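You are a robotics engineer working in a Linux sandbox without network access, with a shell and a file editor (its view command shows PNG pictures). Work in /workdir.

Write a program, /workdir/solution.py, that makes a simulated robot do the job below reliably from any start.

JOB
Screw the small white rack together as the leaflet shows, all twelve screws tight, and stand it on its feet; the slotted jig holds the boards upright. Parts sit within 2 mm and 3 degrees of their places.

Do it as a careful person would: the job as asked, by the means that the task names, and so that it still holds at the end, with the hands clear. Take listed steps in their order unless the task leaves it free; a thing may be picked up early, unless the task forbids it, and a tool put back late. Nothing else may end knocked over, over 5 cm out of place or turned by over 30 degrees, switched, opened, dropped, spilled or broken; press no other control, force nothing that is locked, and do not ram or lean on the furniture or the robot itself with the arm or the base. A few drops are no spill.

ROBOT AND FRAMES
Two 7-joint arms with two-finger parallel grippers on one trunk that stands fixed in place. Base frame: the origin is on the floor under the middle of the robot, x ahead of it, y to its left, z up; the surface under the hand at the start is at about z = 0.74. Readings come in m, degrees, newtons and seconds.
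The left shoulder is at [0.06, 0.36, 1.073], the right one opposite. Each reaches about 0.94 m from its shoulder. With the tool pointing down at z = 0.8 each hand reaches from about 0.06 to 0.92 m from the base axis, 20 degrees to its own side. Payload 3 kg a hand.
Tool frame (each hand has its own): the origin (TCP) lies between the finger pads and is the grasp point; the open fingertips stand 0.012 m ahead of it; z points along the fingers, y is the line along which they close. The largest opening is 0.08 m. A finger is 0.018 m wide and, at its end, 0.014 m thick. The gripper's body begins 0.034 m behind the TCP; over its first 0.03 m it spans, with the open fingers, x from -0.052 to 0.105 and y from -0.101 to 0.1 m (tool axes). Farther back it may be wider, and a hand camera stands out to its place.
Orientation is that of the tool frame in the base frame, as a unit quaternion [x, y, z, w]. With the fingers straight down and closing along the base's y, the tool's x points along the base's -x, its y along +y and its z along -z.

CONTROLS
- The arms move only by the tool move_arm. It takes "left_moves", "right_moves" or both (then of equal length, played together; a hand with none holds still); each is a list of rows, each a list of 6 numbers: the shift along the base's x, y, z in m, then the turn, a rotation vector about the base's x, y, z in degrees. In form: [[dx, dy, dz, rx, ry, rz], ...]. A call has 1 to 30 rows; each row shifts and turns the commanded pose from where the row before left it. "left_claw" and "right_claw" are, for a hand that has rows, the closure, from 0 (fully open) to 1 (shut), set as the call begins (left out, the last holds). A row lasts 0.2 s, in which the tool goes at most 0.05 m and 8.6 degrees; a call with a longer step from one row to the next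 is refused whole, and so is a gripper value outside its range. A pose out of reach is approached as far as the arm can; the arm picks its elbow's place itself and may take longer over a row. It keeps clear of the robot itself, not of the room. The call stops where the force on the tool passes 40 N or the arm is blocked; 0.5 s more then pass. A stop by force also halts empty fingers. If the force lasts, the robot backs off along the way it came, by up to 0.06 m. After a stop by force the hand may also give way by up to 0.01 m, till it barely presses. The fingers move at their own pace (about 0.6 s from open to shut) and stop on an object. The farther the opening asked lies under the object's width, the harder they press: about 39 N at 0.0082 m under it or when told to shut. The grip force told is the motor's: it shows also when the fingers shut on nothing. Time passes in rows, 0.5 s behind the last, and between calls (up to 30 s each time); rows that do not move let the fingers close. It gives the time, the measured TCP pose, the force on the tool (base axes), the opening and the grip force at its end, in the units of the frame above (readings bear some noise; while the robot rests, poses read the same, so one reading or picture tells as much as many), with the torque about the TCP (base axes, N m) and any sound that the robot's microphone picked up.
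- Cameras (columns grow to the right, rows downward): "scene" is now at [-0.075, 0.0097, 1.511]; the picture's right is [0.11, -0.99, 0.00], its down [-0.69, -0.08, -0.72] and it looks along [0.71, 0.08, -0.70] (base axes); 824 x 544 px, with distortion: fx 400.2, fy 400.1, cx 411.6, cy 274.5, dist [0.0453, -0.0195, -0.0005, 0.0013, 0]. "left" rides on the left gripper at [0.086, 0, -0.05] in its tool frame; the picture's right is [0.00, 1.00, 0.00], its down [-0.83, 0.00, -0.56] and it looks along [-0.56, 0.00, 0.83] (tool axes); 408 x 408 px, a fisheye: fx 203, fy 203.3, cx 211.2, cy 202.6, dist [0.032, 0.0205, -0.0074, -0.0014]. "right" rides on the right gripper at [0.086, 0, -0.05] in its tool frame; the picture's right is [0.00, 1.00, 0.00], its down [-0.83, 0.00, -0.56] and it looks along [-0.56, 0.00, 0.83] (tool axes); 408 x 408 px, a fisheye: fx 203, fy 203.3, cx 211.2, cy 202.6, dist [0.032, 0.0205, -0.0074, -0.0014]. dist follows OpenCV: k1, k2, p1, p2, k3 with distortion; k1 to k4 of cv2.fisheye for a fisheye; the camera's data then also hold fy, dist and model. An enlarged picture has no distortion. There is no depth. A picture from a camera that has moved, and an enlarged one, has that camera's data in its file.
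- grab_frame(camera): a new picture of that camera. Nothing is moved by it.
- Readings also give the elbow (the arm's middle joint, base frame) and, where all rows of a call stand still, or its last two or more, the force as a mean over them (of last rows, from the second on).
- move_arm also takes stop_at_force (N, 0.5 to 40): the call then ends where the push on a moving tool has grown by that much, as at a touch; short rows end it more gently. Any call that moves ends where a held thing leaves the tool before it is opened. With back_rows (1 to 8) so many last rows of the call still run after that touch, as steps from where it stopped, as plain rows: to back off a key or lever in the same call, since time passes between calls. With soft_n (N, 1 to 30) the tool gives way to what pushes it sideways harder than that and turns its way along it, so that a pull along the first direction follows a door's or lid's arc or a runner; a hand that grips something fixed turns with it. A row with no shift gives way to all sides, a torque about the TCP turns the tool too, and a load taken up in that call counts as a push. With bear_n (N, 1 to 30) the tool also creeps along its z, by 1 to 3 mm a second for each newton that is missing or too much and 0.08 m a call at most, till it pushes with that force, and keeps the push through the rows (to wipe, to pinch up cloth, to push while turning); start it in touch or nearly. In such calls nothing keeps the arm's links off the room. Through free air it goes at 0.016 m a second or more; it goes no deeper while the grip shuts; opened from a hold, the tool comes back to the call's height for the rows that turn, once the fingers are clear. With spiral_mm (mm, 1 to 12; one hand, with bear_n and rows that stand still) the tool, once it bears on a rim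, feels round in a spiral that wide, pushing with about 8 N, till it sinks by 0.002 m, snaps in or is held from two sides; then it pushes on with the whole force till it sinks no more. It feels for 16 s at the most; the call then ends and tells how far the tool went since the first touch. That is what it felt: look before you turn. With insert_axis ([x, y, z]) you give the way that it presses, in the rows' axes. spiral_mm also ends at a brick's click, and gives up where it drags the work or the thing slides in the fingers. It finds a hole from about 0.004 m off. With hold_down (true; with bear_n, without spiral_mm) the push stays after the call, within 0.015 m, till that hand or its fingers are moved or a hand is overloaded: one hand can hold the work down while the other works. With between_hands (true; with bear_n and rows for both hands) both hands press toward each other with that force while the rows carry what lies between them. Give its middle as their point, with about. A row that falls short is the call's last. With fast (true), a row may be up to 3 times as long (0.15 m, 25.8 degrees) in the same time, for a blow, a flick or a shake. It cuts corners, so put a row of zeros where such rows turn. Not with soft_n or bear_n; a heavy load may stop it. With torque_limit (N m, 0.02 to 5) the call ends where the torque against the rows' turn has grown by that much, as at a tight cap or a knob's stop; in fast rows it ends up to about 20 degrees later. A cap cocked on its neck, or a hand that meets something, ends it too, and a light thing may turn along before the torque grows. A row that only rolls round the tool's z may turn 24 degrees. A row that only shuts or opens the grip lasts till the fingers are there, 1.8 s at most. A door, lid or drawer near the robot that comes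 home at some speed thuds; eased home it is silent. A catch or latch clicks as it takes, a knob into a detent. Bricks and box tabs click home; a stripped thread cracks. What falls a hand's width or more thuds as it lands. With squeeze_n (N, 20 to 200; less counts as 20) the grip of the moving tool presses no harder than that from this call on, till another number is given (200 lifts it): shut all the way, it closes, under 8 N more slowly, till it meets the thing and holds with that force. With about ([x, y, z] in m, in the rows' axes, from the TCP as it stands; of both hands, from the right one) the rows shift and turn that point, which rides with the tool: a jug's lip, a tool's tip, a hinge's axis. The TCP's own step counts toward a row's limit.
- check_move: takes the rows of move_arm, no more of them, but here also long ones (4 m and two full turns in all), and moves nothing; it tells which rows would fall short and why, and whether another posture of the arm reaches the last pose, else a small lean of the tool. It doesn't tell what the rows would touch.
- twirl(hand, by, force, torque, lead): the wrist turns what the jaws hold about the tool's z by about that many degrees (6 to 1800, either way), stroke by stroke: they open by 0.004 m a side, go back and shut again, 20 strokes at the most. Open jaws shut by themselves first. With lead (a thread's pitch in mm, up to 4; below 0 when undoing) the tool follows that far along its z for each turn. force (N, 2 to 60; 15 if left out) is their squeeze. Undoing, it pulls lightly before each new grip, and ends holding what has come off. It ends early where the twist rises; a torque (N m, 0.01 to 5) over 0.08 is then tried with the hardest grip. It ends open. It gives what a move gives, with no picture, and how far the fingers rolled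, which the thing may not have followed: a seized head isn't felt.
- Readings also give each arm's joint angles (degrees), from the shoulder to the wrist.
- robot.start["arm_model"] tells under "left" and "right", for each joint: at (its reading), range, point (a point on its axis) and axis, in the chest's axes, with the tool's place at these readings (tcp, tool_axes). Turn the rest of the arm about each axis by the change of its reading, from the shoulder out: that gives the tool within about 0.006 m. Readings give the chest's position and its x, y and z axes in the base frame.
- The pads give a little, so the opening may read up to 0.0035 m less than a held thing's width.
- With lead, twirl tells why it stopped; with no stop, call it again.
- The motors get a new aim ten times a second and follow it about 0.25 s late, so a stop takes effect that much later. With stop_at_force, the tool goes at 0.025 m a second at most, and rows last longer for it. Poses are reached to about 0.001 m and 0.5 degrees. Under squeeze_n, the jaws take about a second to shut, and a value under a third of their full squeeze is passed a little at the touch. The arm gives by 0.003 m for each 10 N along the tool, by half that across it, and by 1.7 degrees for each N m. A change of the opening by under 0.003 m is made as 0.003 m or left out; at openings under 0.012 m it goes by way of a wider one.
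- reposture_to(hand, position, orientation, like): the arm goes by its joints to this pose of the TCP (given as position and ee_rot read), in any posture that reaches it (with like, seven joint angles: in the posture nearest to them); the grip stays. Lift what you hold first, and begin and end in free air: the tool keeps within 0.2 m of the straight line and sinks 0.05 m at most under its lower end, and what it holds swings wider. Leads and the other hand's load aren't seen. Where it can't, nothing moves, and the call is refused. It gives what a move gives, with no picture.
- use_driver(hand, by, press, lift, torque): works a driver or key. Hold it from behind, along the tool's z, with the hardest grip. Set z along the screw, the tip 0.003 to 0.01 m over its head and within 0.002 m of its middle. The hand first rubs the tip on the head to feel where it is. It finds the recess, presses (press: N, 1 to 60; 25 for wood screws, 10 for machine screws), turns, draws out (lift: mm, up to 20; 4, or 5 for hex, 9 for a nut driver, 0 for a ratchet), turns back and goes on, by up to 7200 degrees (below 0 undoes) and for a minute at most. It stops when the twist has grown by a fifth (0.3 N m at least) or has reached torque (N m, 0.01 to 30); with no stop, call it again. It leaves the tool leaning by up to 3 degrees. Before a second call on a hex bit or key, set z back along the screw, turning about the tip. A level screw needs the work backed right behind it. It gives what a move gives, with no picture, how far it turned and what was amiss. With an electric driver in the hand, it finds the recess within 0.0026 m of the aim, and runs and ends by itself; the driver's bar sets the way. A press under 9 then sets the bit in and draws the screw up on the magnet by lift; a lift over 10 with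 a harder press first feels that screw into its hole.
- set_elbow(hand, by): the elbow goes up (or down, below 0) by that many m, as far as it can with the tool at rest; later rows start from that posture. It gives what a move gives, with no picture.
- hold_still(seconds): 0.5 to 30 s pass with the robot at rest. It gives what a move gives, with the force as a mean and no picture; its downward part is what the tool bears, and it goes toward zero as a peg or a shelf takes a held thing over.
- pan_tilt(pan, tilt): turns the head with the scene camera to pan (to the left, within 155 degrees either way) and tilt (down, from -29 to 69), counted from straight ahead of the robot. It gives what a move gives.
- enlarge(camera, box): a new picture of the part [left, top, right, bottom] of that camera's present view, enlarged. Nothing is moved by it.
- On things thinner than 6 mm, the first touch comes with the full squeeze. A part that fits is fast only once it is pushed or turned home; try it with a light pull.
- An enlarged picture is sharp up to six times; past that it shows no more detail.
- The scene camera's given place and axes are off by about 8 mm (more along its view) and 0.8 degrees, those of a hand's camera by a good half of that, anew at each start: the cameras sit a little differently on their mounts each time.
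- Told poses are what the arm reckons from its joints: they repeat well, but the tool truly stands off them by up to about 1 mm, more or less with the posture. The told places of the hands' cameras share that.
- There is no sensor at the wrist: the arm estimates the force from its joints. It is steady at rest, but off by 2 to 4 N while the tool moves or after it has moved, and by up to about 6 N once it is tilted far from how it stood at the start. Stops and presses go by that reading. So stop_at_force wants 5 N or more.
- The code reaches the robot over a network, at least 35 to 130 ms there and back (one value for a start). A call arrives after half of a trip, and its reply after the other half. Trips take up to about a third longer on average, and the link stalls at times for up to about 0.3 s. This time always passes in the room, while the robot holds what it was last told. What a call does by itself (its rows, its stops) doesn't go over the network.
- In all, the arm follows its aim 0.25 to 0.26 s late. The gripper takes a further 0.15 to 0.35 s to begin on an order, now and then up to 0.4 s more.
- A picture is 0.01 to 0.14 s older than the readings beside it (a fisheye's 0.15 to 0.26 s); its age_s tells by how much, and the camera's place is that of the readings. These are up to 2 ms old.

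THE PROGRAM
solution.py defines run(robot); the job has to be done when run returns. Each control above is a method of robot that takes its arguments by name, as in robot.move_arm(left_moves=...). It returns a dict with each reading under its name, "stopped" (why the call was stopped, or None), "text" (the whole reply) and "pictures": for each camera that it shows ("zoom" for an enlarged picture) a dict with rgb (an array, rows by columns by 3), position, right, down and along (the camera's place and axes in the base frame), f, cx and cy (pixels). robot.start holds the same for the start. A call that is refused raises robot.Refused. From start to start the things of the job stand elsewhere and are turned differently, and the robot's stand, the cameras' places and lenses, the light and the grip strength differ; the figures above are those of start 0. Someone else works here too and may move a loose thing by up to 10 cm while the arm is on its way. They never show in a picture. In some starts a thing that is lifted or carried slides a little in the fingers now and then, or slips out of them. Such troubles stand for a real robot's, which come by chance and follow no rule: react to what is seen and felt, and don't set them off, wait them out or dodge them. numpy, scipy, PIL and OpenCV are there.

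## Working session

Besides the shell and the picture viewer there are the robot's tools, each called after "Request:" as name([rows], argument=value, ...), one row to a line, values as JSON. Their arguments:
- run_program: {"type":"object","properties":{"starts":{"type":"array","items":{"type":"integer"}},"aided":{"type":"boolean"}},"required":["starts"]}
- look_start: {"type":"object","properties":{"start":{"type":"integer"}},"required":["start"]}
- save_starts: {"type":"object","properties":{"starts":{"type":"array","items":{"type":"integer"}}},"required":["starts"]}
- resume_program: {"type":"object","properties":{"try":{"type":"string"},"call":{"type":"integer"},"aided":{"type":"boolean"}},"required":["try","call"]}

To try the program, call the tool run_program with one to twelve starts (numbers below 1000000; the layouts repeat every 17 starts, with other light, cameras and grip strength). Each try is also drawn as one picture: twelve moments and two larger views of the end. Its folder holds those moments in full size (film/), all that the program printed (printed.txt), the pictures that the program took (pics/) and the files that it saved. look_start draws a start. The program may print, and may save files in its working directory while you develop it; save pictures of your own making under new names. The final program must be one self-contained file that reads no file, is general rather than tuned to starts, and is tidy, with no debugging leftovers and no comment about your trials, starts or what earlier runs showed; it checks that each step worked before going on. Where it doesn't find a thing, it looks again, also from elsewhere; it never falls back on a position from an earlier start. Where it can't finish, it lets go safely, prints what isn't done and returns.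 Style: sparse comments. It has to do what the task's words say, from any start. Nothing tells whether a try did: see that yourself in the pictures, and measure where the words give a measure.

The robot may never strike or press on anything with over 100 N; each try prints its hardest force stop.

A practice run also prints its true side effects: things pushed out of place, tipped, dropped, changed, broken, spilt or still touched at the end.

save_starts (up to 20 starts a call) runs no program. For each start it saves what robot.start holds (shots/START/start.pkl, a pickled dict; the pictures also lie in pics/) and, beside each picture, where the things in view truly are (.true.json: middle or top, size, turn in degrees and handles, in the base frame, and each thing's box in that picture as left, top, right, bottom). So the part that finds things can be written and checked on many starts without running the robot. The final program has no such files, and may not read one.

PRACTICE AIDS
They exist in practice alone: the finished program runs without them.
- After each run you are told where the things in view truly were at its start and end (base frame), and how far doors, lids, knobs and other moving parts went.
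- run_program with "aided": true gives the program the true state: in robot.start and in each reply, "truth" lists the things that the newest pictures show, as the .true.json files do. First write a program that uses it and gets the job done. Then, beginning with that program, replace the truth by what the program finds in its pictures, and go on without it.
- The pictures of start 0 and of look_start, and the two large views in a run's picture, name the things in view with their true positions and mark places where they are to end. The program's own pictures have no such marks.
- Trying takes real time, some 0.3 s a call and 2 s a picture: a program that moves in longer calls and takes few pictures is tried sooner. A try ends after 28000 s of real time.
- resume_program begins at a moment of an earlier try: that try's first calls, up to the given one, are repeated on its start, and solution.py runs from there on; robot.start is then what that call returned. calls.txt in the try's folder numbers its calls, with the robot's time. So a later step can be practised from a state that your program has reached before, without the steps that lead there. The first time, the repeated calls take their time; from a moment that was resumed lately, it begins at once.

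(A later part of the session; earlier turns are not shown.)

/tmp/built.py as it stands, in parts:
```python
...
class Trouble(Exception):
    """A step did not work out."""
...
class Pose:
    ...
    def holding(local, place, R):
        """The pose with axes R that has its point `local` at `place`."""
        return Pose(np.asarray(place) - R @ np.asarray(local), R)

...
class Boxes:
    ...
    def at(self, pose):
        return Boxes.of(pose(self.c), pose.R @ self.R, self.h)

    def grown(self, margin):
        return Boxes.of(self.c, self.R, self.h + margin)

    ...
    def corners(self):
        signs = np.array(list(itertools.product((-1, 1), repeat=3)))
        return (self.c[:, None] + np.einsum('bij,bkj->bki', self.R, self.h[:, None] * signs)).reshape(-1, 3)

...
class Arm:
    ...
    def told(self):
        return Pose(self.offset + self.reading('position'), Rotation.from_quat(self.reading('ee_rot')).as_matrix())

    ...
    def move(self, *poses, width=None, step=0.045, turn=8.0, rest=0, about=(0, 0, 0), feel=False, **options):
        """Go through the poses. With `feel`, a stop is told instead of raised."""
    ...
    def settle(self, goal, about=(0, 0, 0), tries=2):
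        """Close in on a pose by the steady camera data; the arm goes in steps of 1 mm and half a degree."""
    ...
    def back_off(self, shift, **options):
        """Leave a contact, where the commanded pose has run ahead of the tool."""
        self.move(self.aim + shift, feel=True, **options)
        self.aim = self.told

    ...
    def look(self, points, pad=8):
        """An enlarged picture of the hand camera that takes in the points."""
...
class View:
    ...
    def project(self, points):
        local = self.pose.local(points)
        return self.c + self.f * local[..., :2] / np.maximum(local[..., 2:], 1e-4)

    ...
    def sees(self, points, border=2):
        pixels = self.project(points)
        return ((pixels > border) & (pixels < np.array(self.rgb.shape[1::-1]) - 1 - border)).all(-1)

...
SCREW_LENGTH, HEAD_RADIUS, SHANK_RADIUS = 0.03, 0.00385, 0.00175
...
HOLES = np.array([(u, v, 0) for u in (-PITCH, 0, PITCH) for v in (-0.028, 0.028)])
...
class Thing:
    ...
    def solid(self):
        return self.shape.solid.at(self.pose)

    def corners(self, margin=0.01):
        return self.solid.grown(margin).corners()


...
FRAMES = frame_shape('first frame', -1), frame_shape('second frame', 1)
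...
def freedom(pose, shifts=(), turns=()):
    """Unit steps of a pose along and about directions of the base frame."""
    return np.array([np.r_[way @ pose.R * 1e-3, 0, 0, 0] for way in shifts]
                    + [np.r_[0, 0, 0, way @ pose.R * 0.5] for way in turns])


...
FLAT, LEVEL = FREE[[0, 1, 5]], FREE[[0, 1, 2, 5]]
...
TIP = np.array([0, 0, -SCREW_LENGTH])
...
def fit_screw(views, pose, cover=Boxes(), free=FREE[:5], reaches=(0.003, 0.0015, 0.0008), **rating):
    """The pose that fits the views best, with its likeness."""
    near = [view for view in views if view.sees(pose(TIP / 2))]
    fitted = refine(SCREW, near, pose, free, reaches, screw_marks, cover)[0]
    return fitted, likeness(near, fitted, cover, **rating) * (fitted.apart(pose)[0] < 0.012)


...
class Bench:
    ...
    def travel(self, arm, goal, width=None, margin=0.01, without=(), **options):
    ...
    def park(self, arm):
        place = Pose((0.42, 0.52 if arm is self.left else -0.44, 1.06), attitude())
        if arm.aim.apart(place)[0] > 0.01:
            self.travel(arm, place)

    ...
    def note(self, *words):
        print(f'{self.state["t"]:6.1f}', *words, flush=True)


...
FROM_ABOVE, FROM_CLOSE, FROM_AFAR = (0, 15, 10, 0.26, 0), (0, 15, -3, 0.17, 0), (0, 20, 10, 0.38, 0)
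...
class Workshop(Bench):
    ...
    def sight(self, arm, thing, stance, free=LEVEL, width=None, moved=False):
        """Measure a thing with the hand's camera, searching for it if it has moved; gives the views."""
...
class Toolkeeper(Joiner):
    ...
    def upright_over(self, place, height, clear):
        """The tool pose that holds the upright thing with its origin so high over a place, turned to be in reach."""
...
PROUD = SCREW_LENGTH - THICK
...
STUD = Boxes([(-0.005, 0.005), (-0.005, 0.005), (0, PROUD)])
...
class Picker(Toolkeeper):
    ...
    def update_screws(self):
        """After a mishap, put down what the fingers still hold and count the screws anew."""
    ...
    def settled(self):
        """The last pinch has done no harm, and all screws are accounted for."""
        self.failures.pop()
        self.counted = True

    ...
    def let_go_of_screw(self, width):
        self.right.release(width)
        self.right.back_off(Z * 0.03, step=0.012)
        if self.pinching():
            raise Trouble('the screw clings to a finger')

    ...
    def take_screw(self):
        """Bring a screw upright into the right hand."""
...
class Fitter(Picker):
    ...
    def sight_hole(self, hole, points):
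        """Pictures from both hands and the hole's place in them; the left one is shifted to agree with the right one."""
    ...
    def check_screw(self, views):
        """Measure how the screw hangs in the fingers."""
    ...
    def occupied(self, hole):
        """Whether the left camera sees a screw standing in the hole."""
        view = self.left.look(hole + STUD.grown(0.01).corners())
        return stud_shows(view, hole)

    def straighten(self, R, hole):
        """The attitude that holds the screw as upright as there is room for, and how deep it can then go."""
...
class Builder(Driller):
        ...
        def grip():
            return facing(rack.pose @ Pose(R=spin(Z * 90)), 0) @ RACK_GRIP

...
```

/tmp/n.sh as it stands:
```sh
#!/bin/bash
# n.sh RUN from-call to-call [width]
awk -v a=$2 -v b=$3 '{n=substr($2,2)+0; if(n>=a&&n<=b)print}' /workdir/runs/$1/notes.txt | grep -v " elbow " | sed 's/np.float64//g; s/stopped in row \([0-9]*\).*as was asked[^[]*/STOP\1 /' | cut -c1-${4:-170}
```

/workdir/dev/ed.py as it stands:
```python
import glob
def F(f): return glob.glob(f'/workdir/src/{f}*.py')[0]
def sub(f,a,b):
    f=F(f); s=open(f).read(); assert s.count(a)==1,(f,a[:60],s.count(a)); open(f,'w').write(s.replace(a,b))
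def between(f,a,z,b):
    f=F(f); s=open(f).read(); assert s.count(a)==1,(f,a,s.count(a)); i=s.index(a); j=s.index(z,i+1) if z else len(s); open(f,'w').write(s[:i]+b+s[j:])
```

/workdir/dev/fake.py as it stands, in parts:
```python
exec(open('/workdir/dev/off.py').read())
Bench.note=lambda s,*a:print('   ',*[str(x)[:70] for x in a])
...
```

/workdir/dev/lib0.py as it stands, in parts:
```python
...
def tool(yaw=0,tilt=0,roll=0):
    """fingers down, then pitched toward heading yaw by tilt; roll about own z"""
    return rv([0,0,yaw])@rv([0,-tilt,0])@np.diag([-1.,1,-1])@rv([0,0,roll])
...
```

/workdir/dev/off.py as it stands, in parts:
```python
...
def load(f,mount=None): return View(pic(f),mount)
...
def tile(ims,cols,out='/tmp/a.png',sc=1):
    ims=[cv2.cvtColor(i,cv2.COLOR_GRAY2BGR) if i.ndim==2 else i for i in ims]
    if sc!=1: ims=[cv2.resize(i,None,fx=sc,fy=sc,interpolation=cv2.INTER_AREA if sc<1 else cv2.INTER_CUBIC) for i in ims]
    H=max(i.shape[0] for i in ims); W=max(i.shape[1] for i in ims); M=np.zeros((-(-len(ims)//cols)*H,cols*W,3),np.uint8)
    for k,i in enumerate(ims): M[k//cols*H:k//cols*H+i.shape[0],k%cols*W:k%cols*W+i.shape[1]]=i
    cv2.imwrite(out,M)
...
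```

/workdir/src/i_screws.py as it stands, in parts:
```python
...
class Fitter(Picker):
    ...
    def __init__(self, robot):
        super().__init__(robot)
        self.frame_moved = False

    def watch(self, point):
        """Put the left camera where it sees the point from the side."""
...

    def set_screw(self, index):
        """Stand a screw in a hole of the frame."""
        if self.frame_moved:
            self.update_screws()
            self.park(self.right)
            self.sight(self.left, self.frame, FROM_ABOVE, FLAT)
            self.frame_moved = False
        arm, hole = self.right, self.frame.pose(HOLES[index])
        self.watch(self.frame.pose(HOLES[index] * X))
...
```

```bash
cd /workdir; python - <<'E'
exec(open('/workdir/dev/ed.py').read())
sub('i_s','''        view = self.left.look(hole + STUD.grown(0.01).corners())
        return stud_shows(view, hole)
''','''        view, pose = self.left.look(hole + STUD.grown(0.015).corners()), Pose(hole + Z * (PROUD - 0.002))
        return fit_screw([view], pose, self.frame.solid, freedom(pose, (X, Z), [Y]))[1] > 0.4
''')
E
cat > /tmp/h3.py <<'E'
exec(open('/workdir/dev/off.py').read())
cases=pickle.load(open('/tmp/hcases.pkl','rb')); S={0:[],1:[]}; ims=[]
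for run,n,old,lr,ll,fr,fl in cases:
    vl=load(fl,Pose(**ll['mount']))
    scr=min([Pose(p,Rm) for nm,p,Rm in lr['things'] if nm=='screw'],key=lambda q:-q.p[2])
    fr_=max([Pose(p,Rm) for nm,p,Rm in lr['things'] if 'frame' in nm],key=lambda q:q.p[2])
    T=np.array([t['centre'] for t in lr['truth']+ll['truth'] if t['name']=='black screw' and 'size' in t]).reshape(-1,3)
    for hole in fr_(HOLES):
        if not vl.sees(hole+STUD.grown(0.004).corners()).all() or np.linalg.norm(hole-scr(TIP))<0.02: continue
        d=np.linalg.norm(T-hole,axis=1).min() if len(T) else 1
        pose=Pose(hole+Z*(PROUD-0.002)); s=fit_screw([vl],pose,FRAMES[0].solid.at(fr_),freedom(pose,(X,Z),[Y]))[1]
        S[int(d<0.008)].append(round(s,2))
        if (s>0.4)!=(d<0.008) and len(ims)<12:
            im=vl.rgb[:,:,::-1].copy(); cv2.circle(im,tuple(int(x) for x in vl.project(pose.p)),14,(0,255,0)); cv2.putText(im,f'{run} {n} {s:.2f} {d:.3f}',(5,15),0,0.5,(0,0,255)); ims.append(im)
for k in S: print(k,len(S[k]),np.histogram(S[k],np.arange(0,0.8,0.05))[0])
if ims: tile(ims,4,sc=0.8)
E
python /tmp/h3.py
```

```text
0 35 [7 1 5 6 0 2 1 0 1 1 2 7 0 1 1]
1 129 [17  5 11  6  0  2  4  4  7 10  9 47  1  3  3]
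```

View /tmp/a.png

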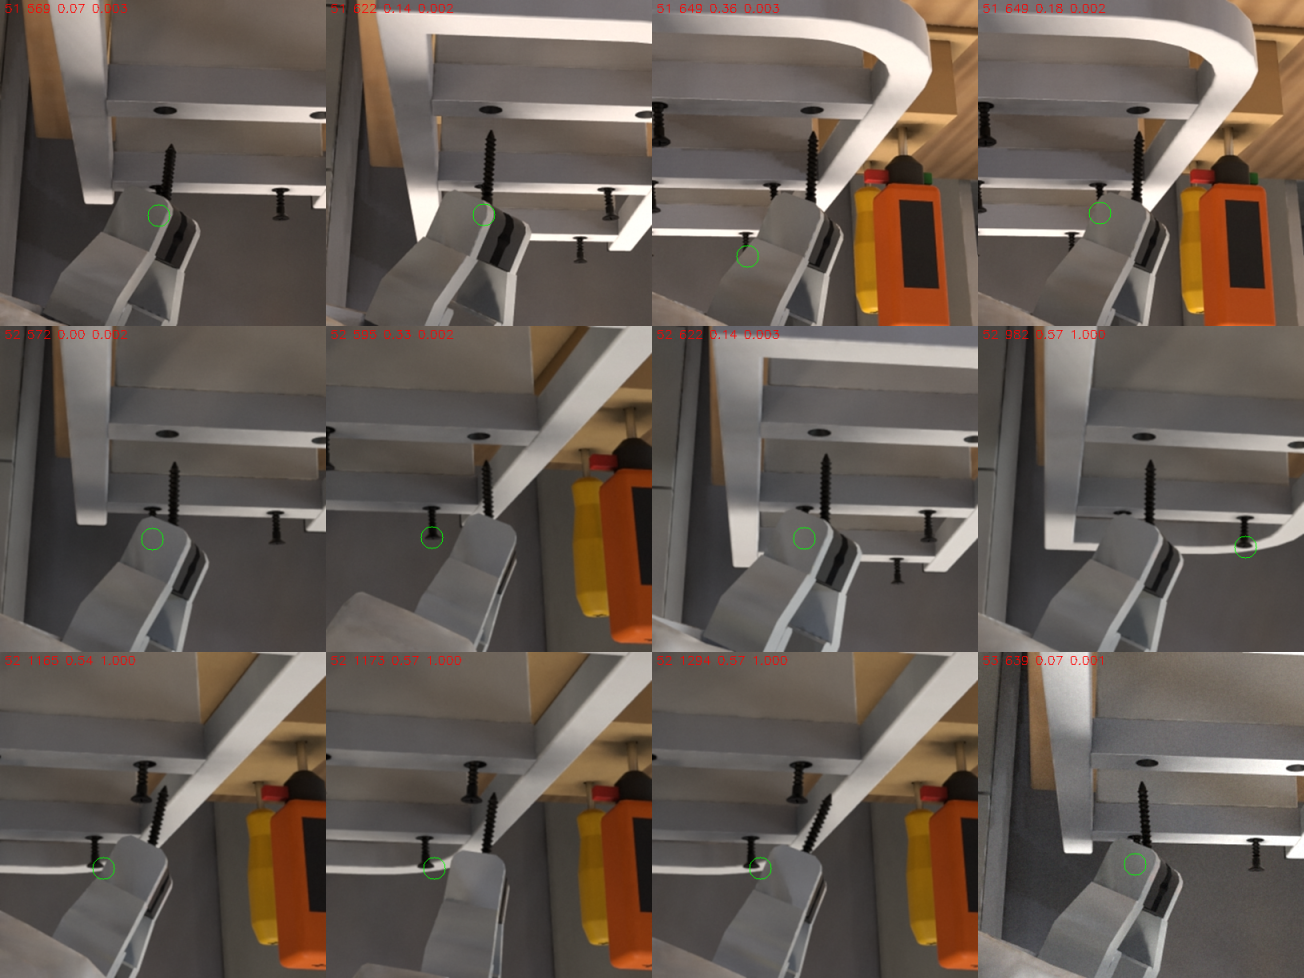

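```bash
cd /workdir; python - <<'E'
exec(open('/workdir/dev/ed.py').read())
sub('i_s','freedom(pose, (X, Z), [Y]))[1] > 0.4','freedom(pose, (X, Z), [Y]))[1] > 0.32')
sub('i_s','''        self.frame_moved = False

    def watch''','''        self.frame_moved, self.offered = False, False

    def watch''')
between('i_s','    def set_screw(',None,'''    def lower_screw(self, screw, hole):
        """Stand the held screw in the hole and let go of it."""
        arm = self.right
        self.travel(arm, self.upright_over(hole, SCREW_LENGTH + 0.02, 0.033), margin=0.005)
        arm.move(arm.aim - Z * 0.012, step=0.008, rest=2)
        for _ in range(3):
            views, hole = self.sight_hole(hole, np.vstack([screw.corners(0.005), hole - Z * 0.008]))
            self.check_screw(views)
            tip = arm.grip(TIP)
            R, deepest = self.straighten(views[0].tool.R, hole)
            arm.settle(Pose.holding(tip, hole + Z * 0.003, R), tip)
            self.offered = True
            arm.move(arm.aim - Z * (0.003 + deepest), step=0.003, feel=True, stop_at_force=7)
            depth = hole[2] - arm.told(tip)[2]
            self.note('in', depth * 1e3, deepest)
            if depth > 0.65 * deepest:
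                return self.let_go_of_screw(0.016)
            arm.back_off(Z * (depth + 0.008), step=0.005, rest=2)
        raise Trouble('the screw does not go into its hole')

    def set_screw(self, index):
        """See to it that a screw stands in a hole of the frame."""
        self.update_screws()
        if self.frame_moved:
            self.park(self.right)
            self.sight(self.left, self.frame, FROM_ABOVE, FLAT)
            self.frame_moved = False
        hole, rung = self.frame.pose([HOLES[index], HOLES[index] * X])
        self.watch(rung)
        if self.offered and self.occupied(hole):
            self.counted = False
        else:
            self.offered, screw = False, self.take_screw()
            self.watch(rung)
            self.lower_screw(screw, hole)
            self.things.remove(screw)
            self.settled()
        self.loose.append(index)
        self.used, self.offered = self.used + 1, False
''')
E
cat /tmp/s0.log /tmp/s1.log | wc -l; pgrep -f scan5 | wc -l
```

```text
19
2
```

```bash
cd /workdir; grep -H "slipped" runs/*/notes.txt runs/*/printed.txt 2>/dev/null | cut -c1-150 | sed 's/runs\///' | head -30; /tmp/n.sh 050_start64 360 372 120; sed -n '366,372p' runs/050_start64/calls.txt | cut -c1-300; /tmp/n.sh 050_start51 458 466 120; sed -n '461,466p' runs/050_start51/calls.txt | cut -c1-300
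```

```text
037_start18/notes.txt: 456.3 #339 the screw slipped from the right hand; trying again
042_start27/notes.txt: 915.1 #622 the screw slipped from the right hand; trying again
047_start20/notes.txt:1253.3 #929 the screw slipped from the right hand; trying again
049_start64/notes.txt: 385.4 #278 the board slipped from the left hand; trying again
050_start51/notes.txt: 599.9 #465 the first frame slipped from the left hand; trying again
050_start52/notes.txt: 265.1 #189 the screw slipped from the right hand; trying again
050_start53/notes.txt: 569.9 #343 the screw slipped from the right hand; trying again
050_start58/notes.txt:1416.9 #1070 the screw slipped from the right hand; trying again
050_start64/notes.txt: 494.0 #371 the board slipped from the left hand; trying again
 481.3 #361 edges jig 288 0.94 [0.6844 0.0053 0.78  ] [0.   0.   0.21]
 484.8 #363 edges board 127 0.93 [0.792  0.4121 0.7955] [ 0.    0.   -0.96]
 486.5 #365 edges board 124 0.91 [0.792  0.4118 0.7955] [ 0.    0.   -1.74]
 494.0 #371 the board slipped from the left hand; trying again
366 487.5 s move_arm
367 488.7 s move_arm
368 489.8 s move_arm
369 491.2 s move_arm
370 492.2 s move_arm
371 494.0 s reposture_to
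372 496.6 s move_arm
 594.9 #461 holes first frame 6 1.0 [0.7036 0.3486 0.7857] [ 0.08 -0.08 -6.22]
 599.9 #465 the first frame slipped from the left hand; trying again
461 595.1 s enlarge
462 596.3 s move_arm
463 597.5 s move_arm
464 598.6 s move_arm
465 599.9 s move_arm
466 601.0 s set_elbow
```

```bash
cd /workdir; sed -n '272,279p' runs/049_start64/calls.txt; /tmp/n.sh 049_start64 255 280 140; grep -c reposture runs/050*/calls.txt runs/049*/calls.txt | sed 's/runs\///; s/\/calls.txt//' | tr '\n' ' '; for r in runs/050_start64 runs/050_start57 runs/050_start65; do grep reposture $r/calls.txt | tr '\n' ' '; grep STEP $r/notes.txt | awk '{print $2,$4}' | tr '\n' ' '; echo; done; /tmp/n.sh 050_start51 445 490 140
```

```text
272 379.2 s enlarge
273 380.8 s move_arm
274 380.9 s enlarge
275 381.9 s move_arm
276 383.0 s move_arm
277 384.2 s move_arm
278 385.4 s move_arm
279 387.4 s move_arm
 335.9 #255 edges holder 1801 0.75 [ 0.7767 -0.3001  0.7388] [0.   0.   0.38]
 335.9 #255 holes holder 140 1.0 [ 0.777  -0.3     0.7391] [0.   0.   0.41]
 335.9 #255 screws 12 [((-0.125), (-0.105), (0.005), -57), ((0.005), (-0.057), (0.012), 60), ((0.034), (-0.057), (0.012), 64), ((-0.119), (0
 335.9 #255 cost False 8.2 [ 0.009 -0.02   0.012]
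 335.9 #255 pinch [[19.0, -14.0, 6.0], [-2.0, 7.0, 12.0]] 15
 359.5 #257 spot 0.83 [1.8719 0.5726 0.    ] 0
 363.9 #261 down [ 0.7517 -0.4498  0.8833]
 367.4 #263 width 0.0029
 373.6 #269 spot 1.0 [ 0.3863 -1.4918  0.    ] 1
 373.6 #269 laid
 376.3 #270 CK 6
 376.3 #270 STEP 6 stand the boards in the jig cpu 85 wall 23:53:26
 379.1 #272 edges board 126 0.93 [0.7905 0.3627 0.7956] [ 0.   0.  -1.5]
 380.8 #274 edges board 132 0.97 [0.7908 0.3619 0.7956] [ 0.    0.   -1.61]
 385.4 #278 the board slipped from the left hand; trying again
 387.4 #280 edges board 47 0.34 [0.7927 0.3593 0.8393] [ 0.   -0.11 -2.93]
050_start51:15 050_start52:8 050_start53:8 050_start55:8 050_start57:10 050_start58:10 050_start59:7 050_start60:8 050_start63:16 050_start64:11 050_start65:17 050_start66:0 049_start51:1 049_start52:8 049_start53:0 049_start54:10 049_start56:9 049_start57:11 049_start58:0 049_start61:12 049_start62:10 049_start64:0 049_start66:6 049_start67:1 277 400.3 s reposture_to 290 410.9 s reposture_to 301 419.9 s reposture_to 314 429.7 s reposture_to 327 440.6 s reposture_to 329 445.5 s reposture_to 338 457.9 s reposture_to 357 479.7 s reposture_to 371 494.0 s reposture_to 390 516.5 s reposture_to 406 536.3 s reposture_to #0 0 #65 1 #67 2 #97 3 #192 4 #207 5 #262 6 
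368 532.5 s reposture_to 384 551.7 s reposture_to 398 568.4 s reposture_to 414 588.0 s reposture_to 427 603.6 s reposture_to 446 626.4 s reposture_to 826 1123.1 s reposture_to 843 1166.3 s reposture_to 1283 1745.3 s reposture_to 1297 1774.0 s reposture_to #0 0 #67 1 #69 2 #104 3 #248 4 #279 5 #353 6 #444 7 #510 8 #820 9 #841 10 #934 11 #1277 12 #1295 13 
27 36.5 s reposture_to 280 405.9 s reposture_to 291 416.3 s reposture_to 302 425.9 s reposture_to 315 436.9 s reposture_to 328 448.8 s reposture_to 330 453.6 s reposture_to 341 469.0 s reposture_to 360 491.4 s reposture_to 374 508.6 s reposture_to 392 530.9 s reposture_to 406 548.7 s reposture_to 424 571.0 s reposture_to 794 1067.5 s reposture_to 811 1111.0 s reposture_to 1289 1791.0 s reposture_to 1303 1819.2 s reposture_to #0 0 #64 1 #66 2 #102 3 #187 4 #203 5 #265 6 #422 7 #465 8 #787 9 #809 10 #848 11 #1282 12 #1301 13 
 577.9 #448 edges boards 132 0.54 [0.6336 0.0975 0.9182] [ 0.    0.   93.34]
 577.9 #448 holes boards 6 0.86 [0.6339 0.0971 0.9182] [ 0.    0.   93.49]
 577.9 #448 holes at [ 0.467   0.1393  0.1804 -0.0927 -0.2933  0.471  -0.0484  0.0395 -1.2754  0.6921 -1.2101  0.1242]
 583.9 #452 aim ((1.0), 5) [ 0.0578 -0.7005  0.    ] 0.0697287039880905
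 591.2 #457 holes first frame 6 1.0 [0.7039 0.3483 0.7858] [-0.13 -0.14 -6.19]
 594.9 #461 holes first frame 6 1.0 [0.7036 0.3486 0.7857] [ 0.08 -0.08 -6.22]
 599.9 #465 the first frame slipped from the left hand; trying again
 605.0 #470 edges boards 135 0.53 [0.6338 0.0976 0.9182] [ 0.    0.   93.53]
 605.0 #470 holes boards 6 0.86 [0.6338 0.0971 0.9182] [ 0.    0.   93.47]
 605.0 #470 holes at [ 0.2824  0.2735  0.0522 -0.1356 -0.0741  0.4291  0.0502  0.008  -1.1114  0.675  -1.1085  0.1498]
 611.0 #474 aim ((0.8), 5) [ 0.2322 -0.6419  0.    ] 0.05761299811182141
 618.5 #479 holes first frame 6 1.0 [0.7041 0.3476 0.7858] [-0.14 -0.17 -6.49]
 623.3 #484 holes first frame 6 1.0 [0.7036 0.3477 0.786 ] [ 0.11 -0.02 -6.44]
```

```bash
sleep 420; cat /tmp/s0.log /tmp/s1.log | wc -l; pgrep -f scan5 | wc -l; tail -2 /tmp/s0.log /tmp/s1.log
```

```text
42
0tail: option used in invalid context -- 2
```

```bash
cd /workdir; cat > /tmp/scan6.py <<'E'
import pickle,numpy as np,sys
np.set_printoptions(precision=2,suppress=True,linewidth=190)
O=pickle.load(open('/tmp/scans0.pkl','rb'))+pickle.load(open('/tmp/scans1.pkl','rb'))
W=np.array([2,1,1,1,2,1,1,1,2,2])
def ov(a,b):
    A=np.linspace(a['head'],a['tip'],11);B=np.linspace(b['head'],b['tip'],31)
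    return (np.linalg.norm(A[:,None]-B,axis=2).min(1)<0.003).mean()
def evaluate(rate,least,show=False):
    real=ph=miss=0; lines=[]
    for run,n,T,rows in O:
        C=sorted([(rate(f,k),k,f) for row in rows for k,f in enumerate(row)],key=lambda c:-c[0]); found=[]
        for s,k,f in C:
            if s>least and all(ov(f,g)<0.5 for g in found):
                found.append(f); ok=f['d']<0.006; real+=ok; ph+=not ok
                if not ok or s<least+0.08: lines.append(f"{run} {n} {'REAL' if ok else 'phan'} {s:.2f} {f['score']:.2f} k{k} {np.round(f['head']*1e3).astype(int)} {np.round(f['tip']*1e3).astype(int)} d{f['d']*1e3:.0f} gap{f['gap']*1e3:.1f} t{f['tone'][0][0]-f['tone'][0][2]:.1f} "+''.join(str(min(9,int(v*10))) if c else '.' for v,c in zip(*f['parts']))+f" {int(f['parts'][1].max())}")
        for c in T:
            if abs(c[0])<0.24 and abs(c[1])<0.24 and abs(c[2]-0.023)>0.002 and all(np.linalg.norm(c-(f['head']+f['tip'])/2)>0.006 for f in found): miss+=1; lines.append(f'{run} {n} MISS {np.round(c*1e3).astype(int)}')
    print(real,ph,miss)
    if show: print('\n'.join(lines))
old=lambda f,k: f['score']*(k==1)*(-0.003<min(f['ups'])<0.007)
both=lambda f,k: (f['score']-0.04*k)*(-0.003<min(f['ups'])<0.007)
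def phys(f,k):
    h,t=f['ups']; off=max(0,min(h-0.0039,t-0.0018)-0.002)+max(0,-min(h-0.0039,t-0.0018)-0.003)
    return f['score']-0.04*k-50*off-50*max(0,-f['gap']-0.0015)
def ph2(f,k):
    p,c=f['parts']; return phys(f,k)-0.15*(c[8]>0)*(1-p[8])
if __name__=='__main__':
  for name,r in (('old',old),('both',both),('phys',phys),('ph2',ph2)):
    for least in (0.6,0.68,0.75): print(name,least,end=' '); evaluate(r,least)
  evaluate(ph2,0.66,True)
E
python /tmp/scan6.py
```

```text
old 0.6 334 78 16
old 0.68 328 38 18
old 0.75 324 5 19
both 0.6 345 165 5
both 0.68 340 66 6
both 0.75 334 12 10
phys 0.6 342 120 6
phys 0.68 339 37 6
phys 0.75 334 11 10
ph2 0.6 341 57 6
ph2 0.68 338 16 7
ph2 0.75 334 4 10
338 21 7
53 376 phan 0.71 0.81 k0 [104 -84  12] [ 75 -80  10] d52 gap-1.3 t-1.5 9999899836 2
53 575 phan 0.72 0.78 k0 [212 227   5] [221 255   3] d171 gap149.7 t-0.7 8999099969 1
53 575 phan 0.72 0.78 k0 [210 212   5] [220 240   3] d159 gap135.4 t-0.7 8999199659 1
57 120 phan 0.81 1.00 k0 [-151  -86   12] [-154 -116    9] d7 gap2.4 t-1.6 9999999999 1
57 166 phan 0.68 0.86 k0 [-150  -87   12] [-152 -116    9] d7 gap1.3 t-1.1 9999999999 2
59 123 REAL 0.71 0.71 k0 [-170   23    6] [-176   52    4] d2 gap20.4 t-1.3 999999..9. 1
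59 123 phan 0.67 0.69 k0 [ -6 -92   6] [-36 -92   4] d28 gap-1.9 t-1.5 .999899990 2
59 123 MISS [-145 -108    4]
59 258 phan 0.74 0.74 k0 [-137  -90   32] [-166  -96   29] d31 gap-0.4 t-1.2 8999199992 1
59 359 MISS [ -97 -106    4]
59 736 phan 0.71 0.77 k0 [211 223   6] [220 252   4] d337 gap146.1 t-0.7 9999099659 1
59 736 MISS [ -97 -106    4]
59 850 phan 0.66 0.69 k0 [ -5 -93   6] [-35 -91   3] d28 gap-1.3 t-1.6 .888799984 3
59 850 MISS [ -97 -106    4]
59 850 MISS [-174   38    4]
52 213 REAL 0.72 0.78 k1 [  4 -91  11] [  -4 -119    4] d4 gap-1.0 t-1.3 6999499984 7
52 350 phan 0.67 0.68 k0 [-90 -93   5] [-120  -91    3] d15 gap-0.7 t-1.3 .789999990 1
55 119 phan 0.70 0.71 k0 [ -8 -93   5] [-37 -91   3] d30 gap-1.4 t-1.5 .889699995 2
55 248 phan 0.72 0.72 k0 [163  56   5] [175  83   3] d152 gap13.4 t-0.6 7999.96596 3
55 1341 phan 0.68 0.69 k0 [ -8 -92   5] [-38 -91   3] d1000 gap-1.7 t-1.5 .999899990 2
58 1087 phan 0.77 0.97 k0 [-91 -95  12] [-120  -90    9] d13 gap-1.4 t-2.0 9999959999 1
58 1087 REAL 0.71 0.71 k0 [-134  111    5] [-162  120    3] d0 gap16.4 t-1.7 9999.9999. 1
58 1254 MISS [-94 -97   4]
58 1354 phan 1.00 1.00 k0 [-153  110    5] [-182  116    3] d1000 gap14.9 t-1.6 9999999999 3
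60 260 MISS [-139 -105    4]
64 114 phan 0.68 0.74 k0 [198 126   5] [199  97   3] d157 gap49.4 t-0.7 9499199957 3
64 190 phan 0.77 0.81 k1 [201  95   4] [200  65   4] d185 gap51.4 t-0.6 9999.99996 1
64 190 phan 0.70 0.83 k0 [242  34   5] [213  31   3] d192 gap67.4 t-0.9 9999799909 3
64 190 phan 0.69 0.72 k0 [198 122   5] [199  92   3] d199 gap49.0 t-0.7 9699099983 2
64 190 phan 0.69 0.85 k1 [238  34   6] [208  30   9] d188 gap62.8 t-1.1 9999799929 3
64 190 phan 0.68 0.74 k0 [201  74   5] [203  44   3] d177 gap52.0 t-0.7 6999.99968 1
```

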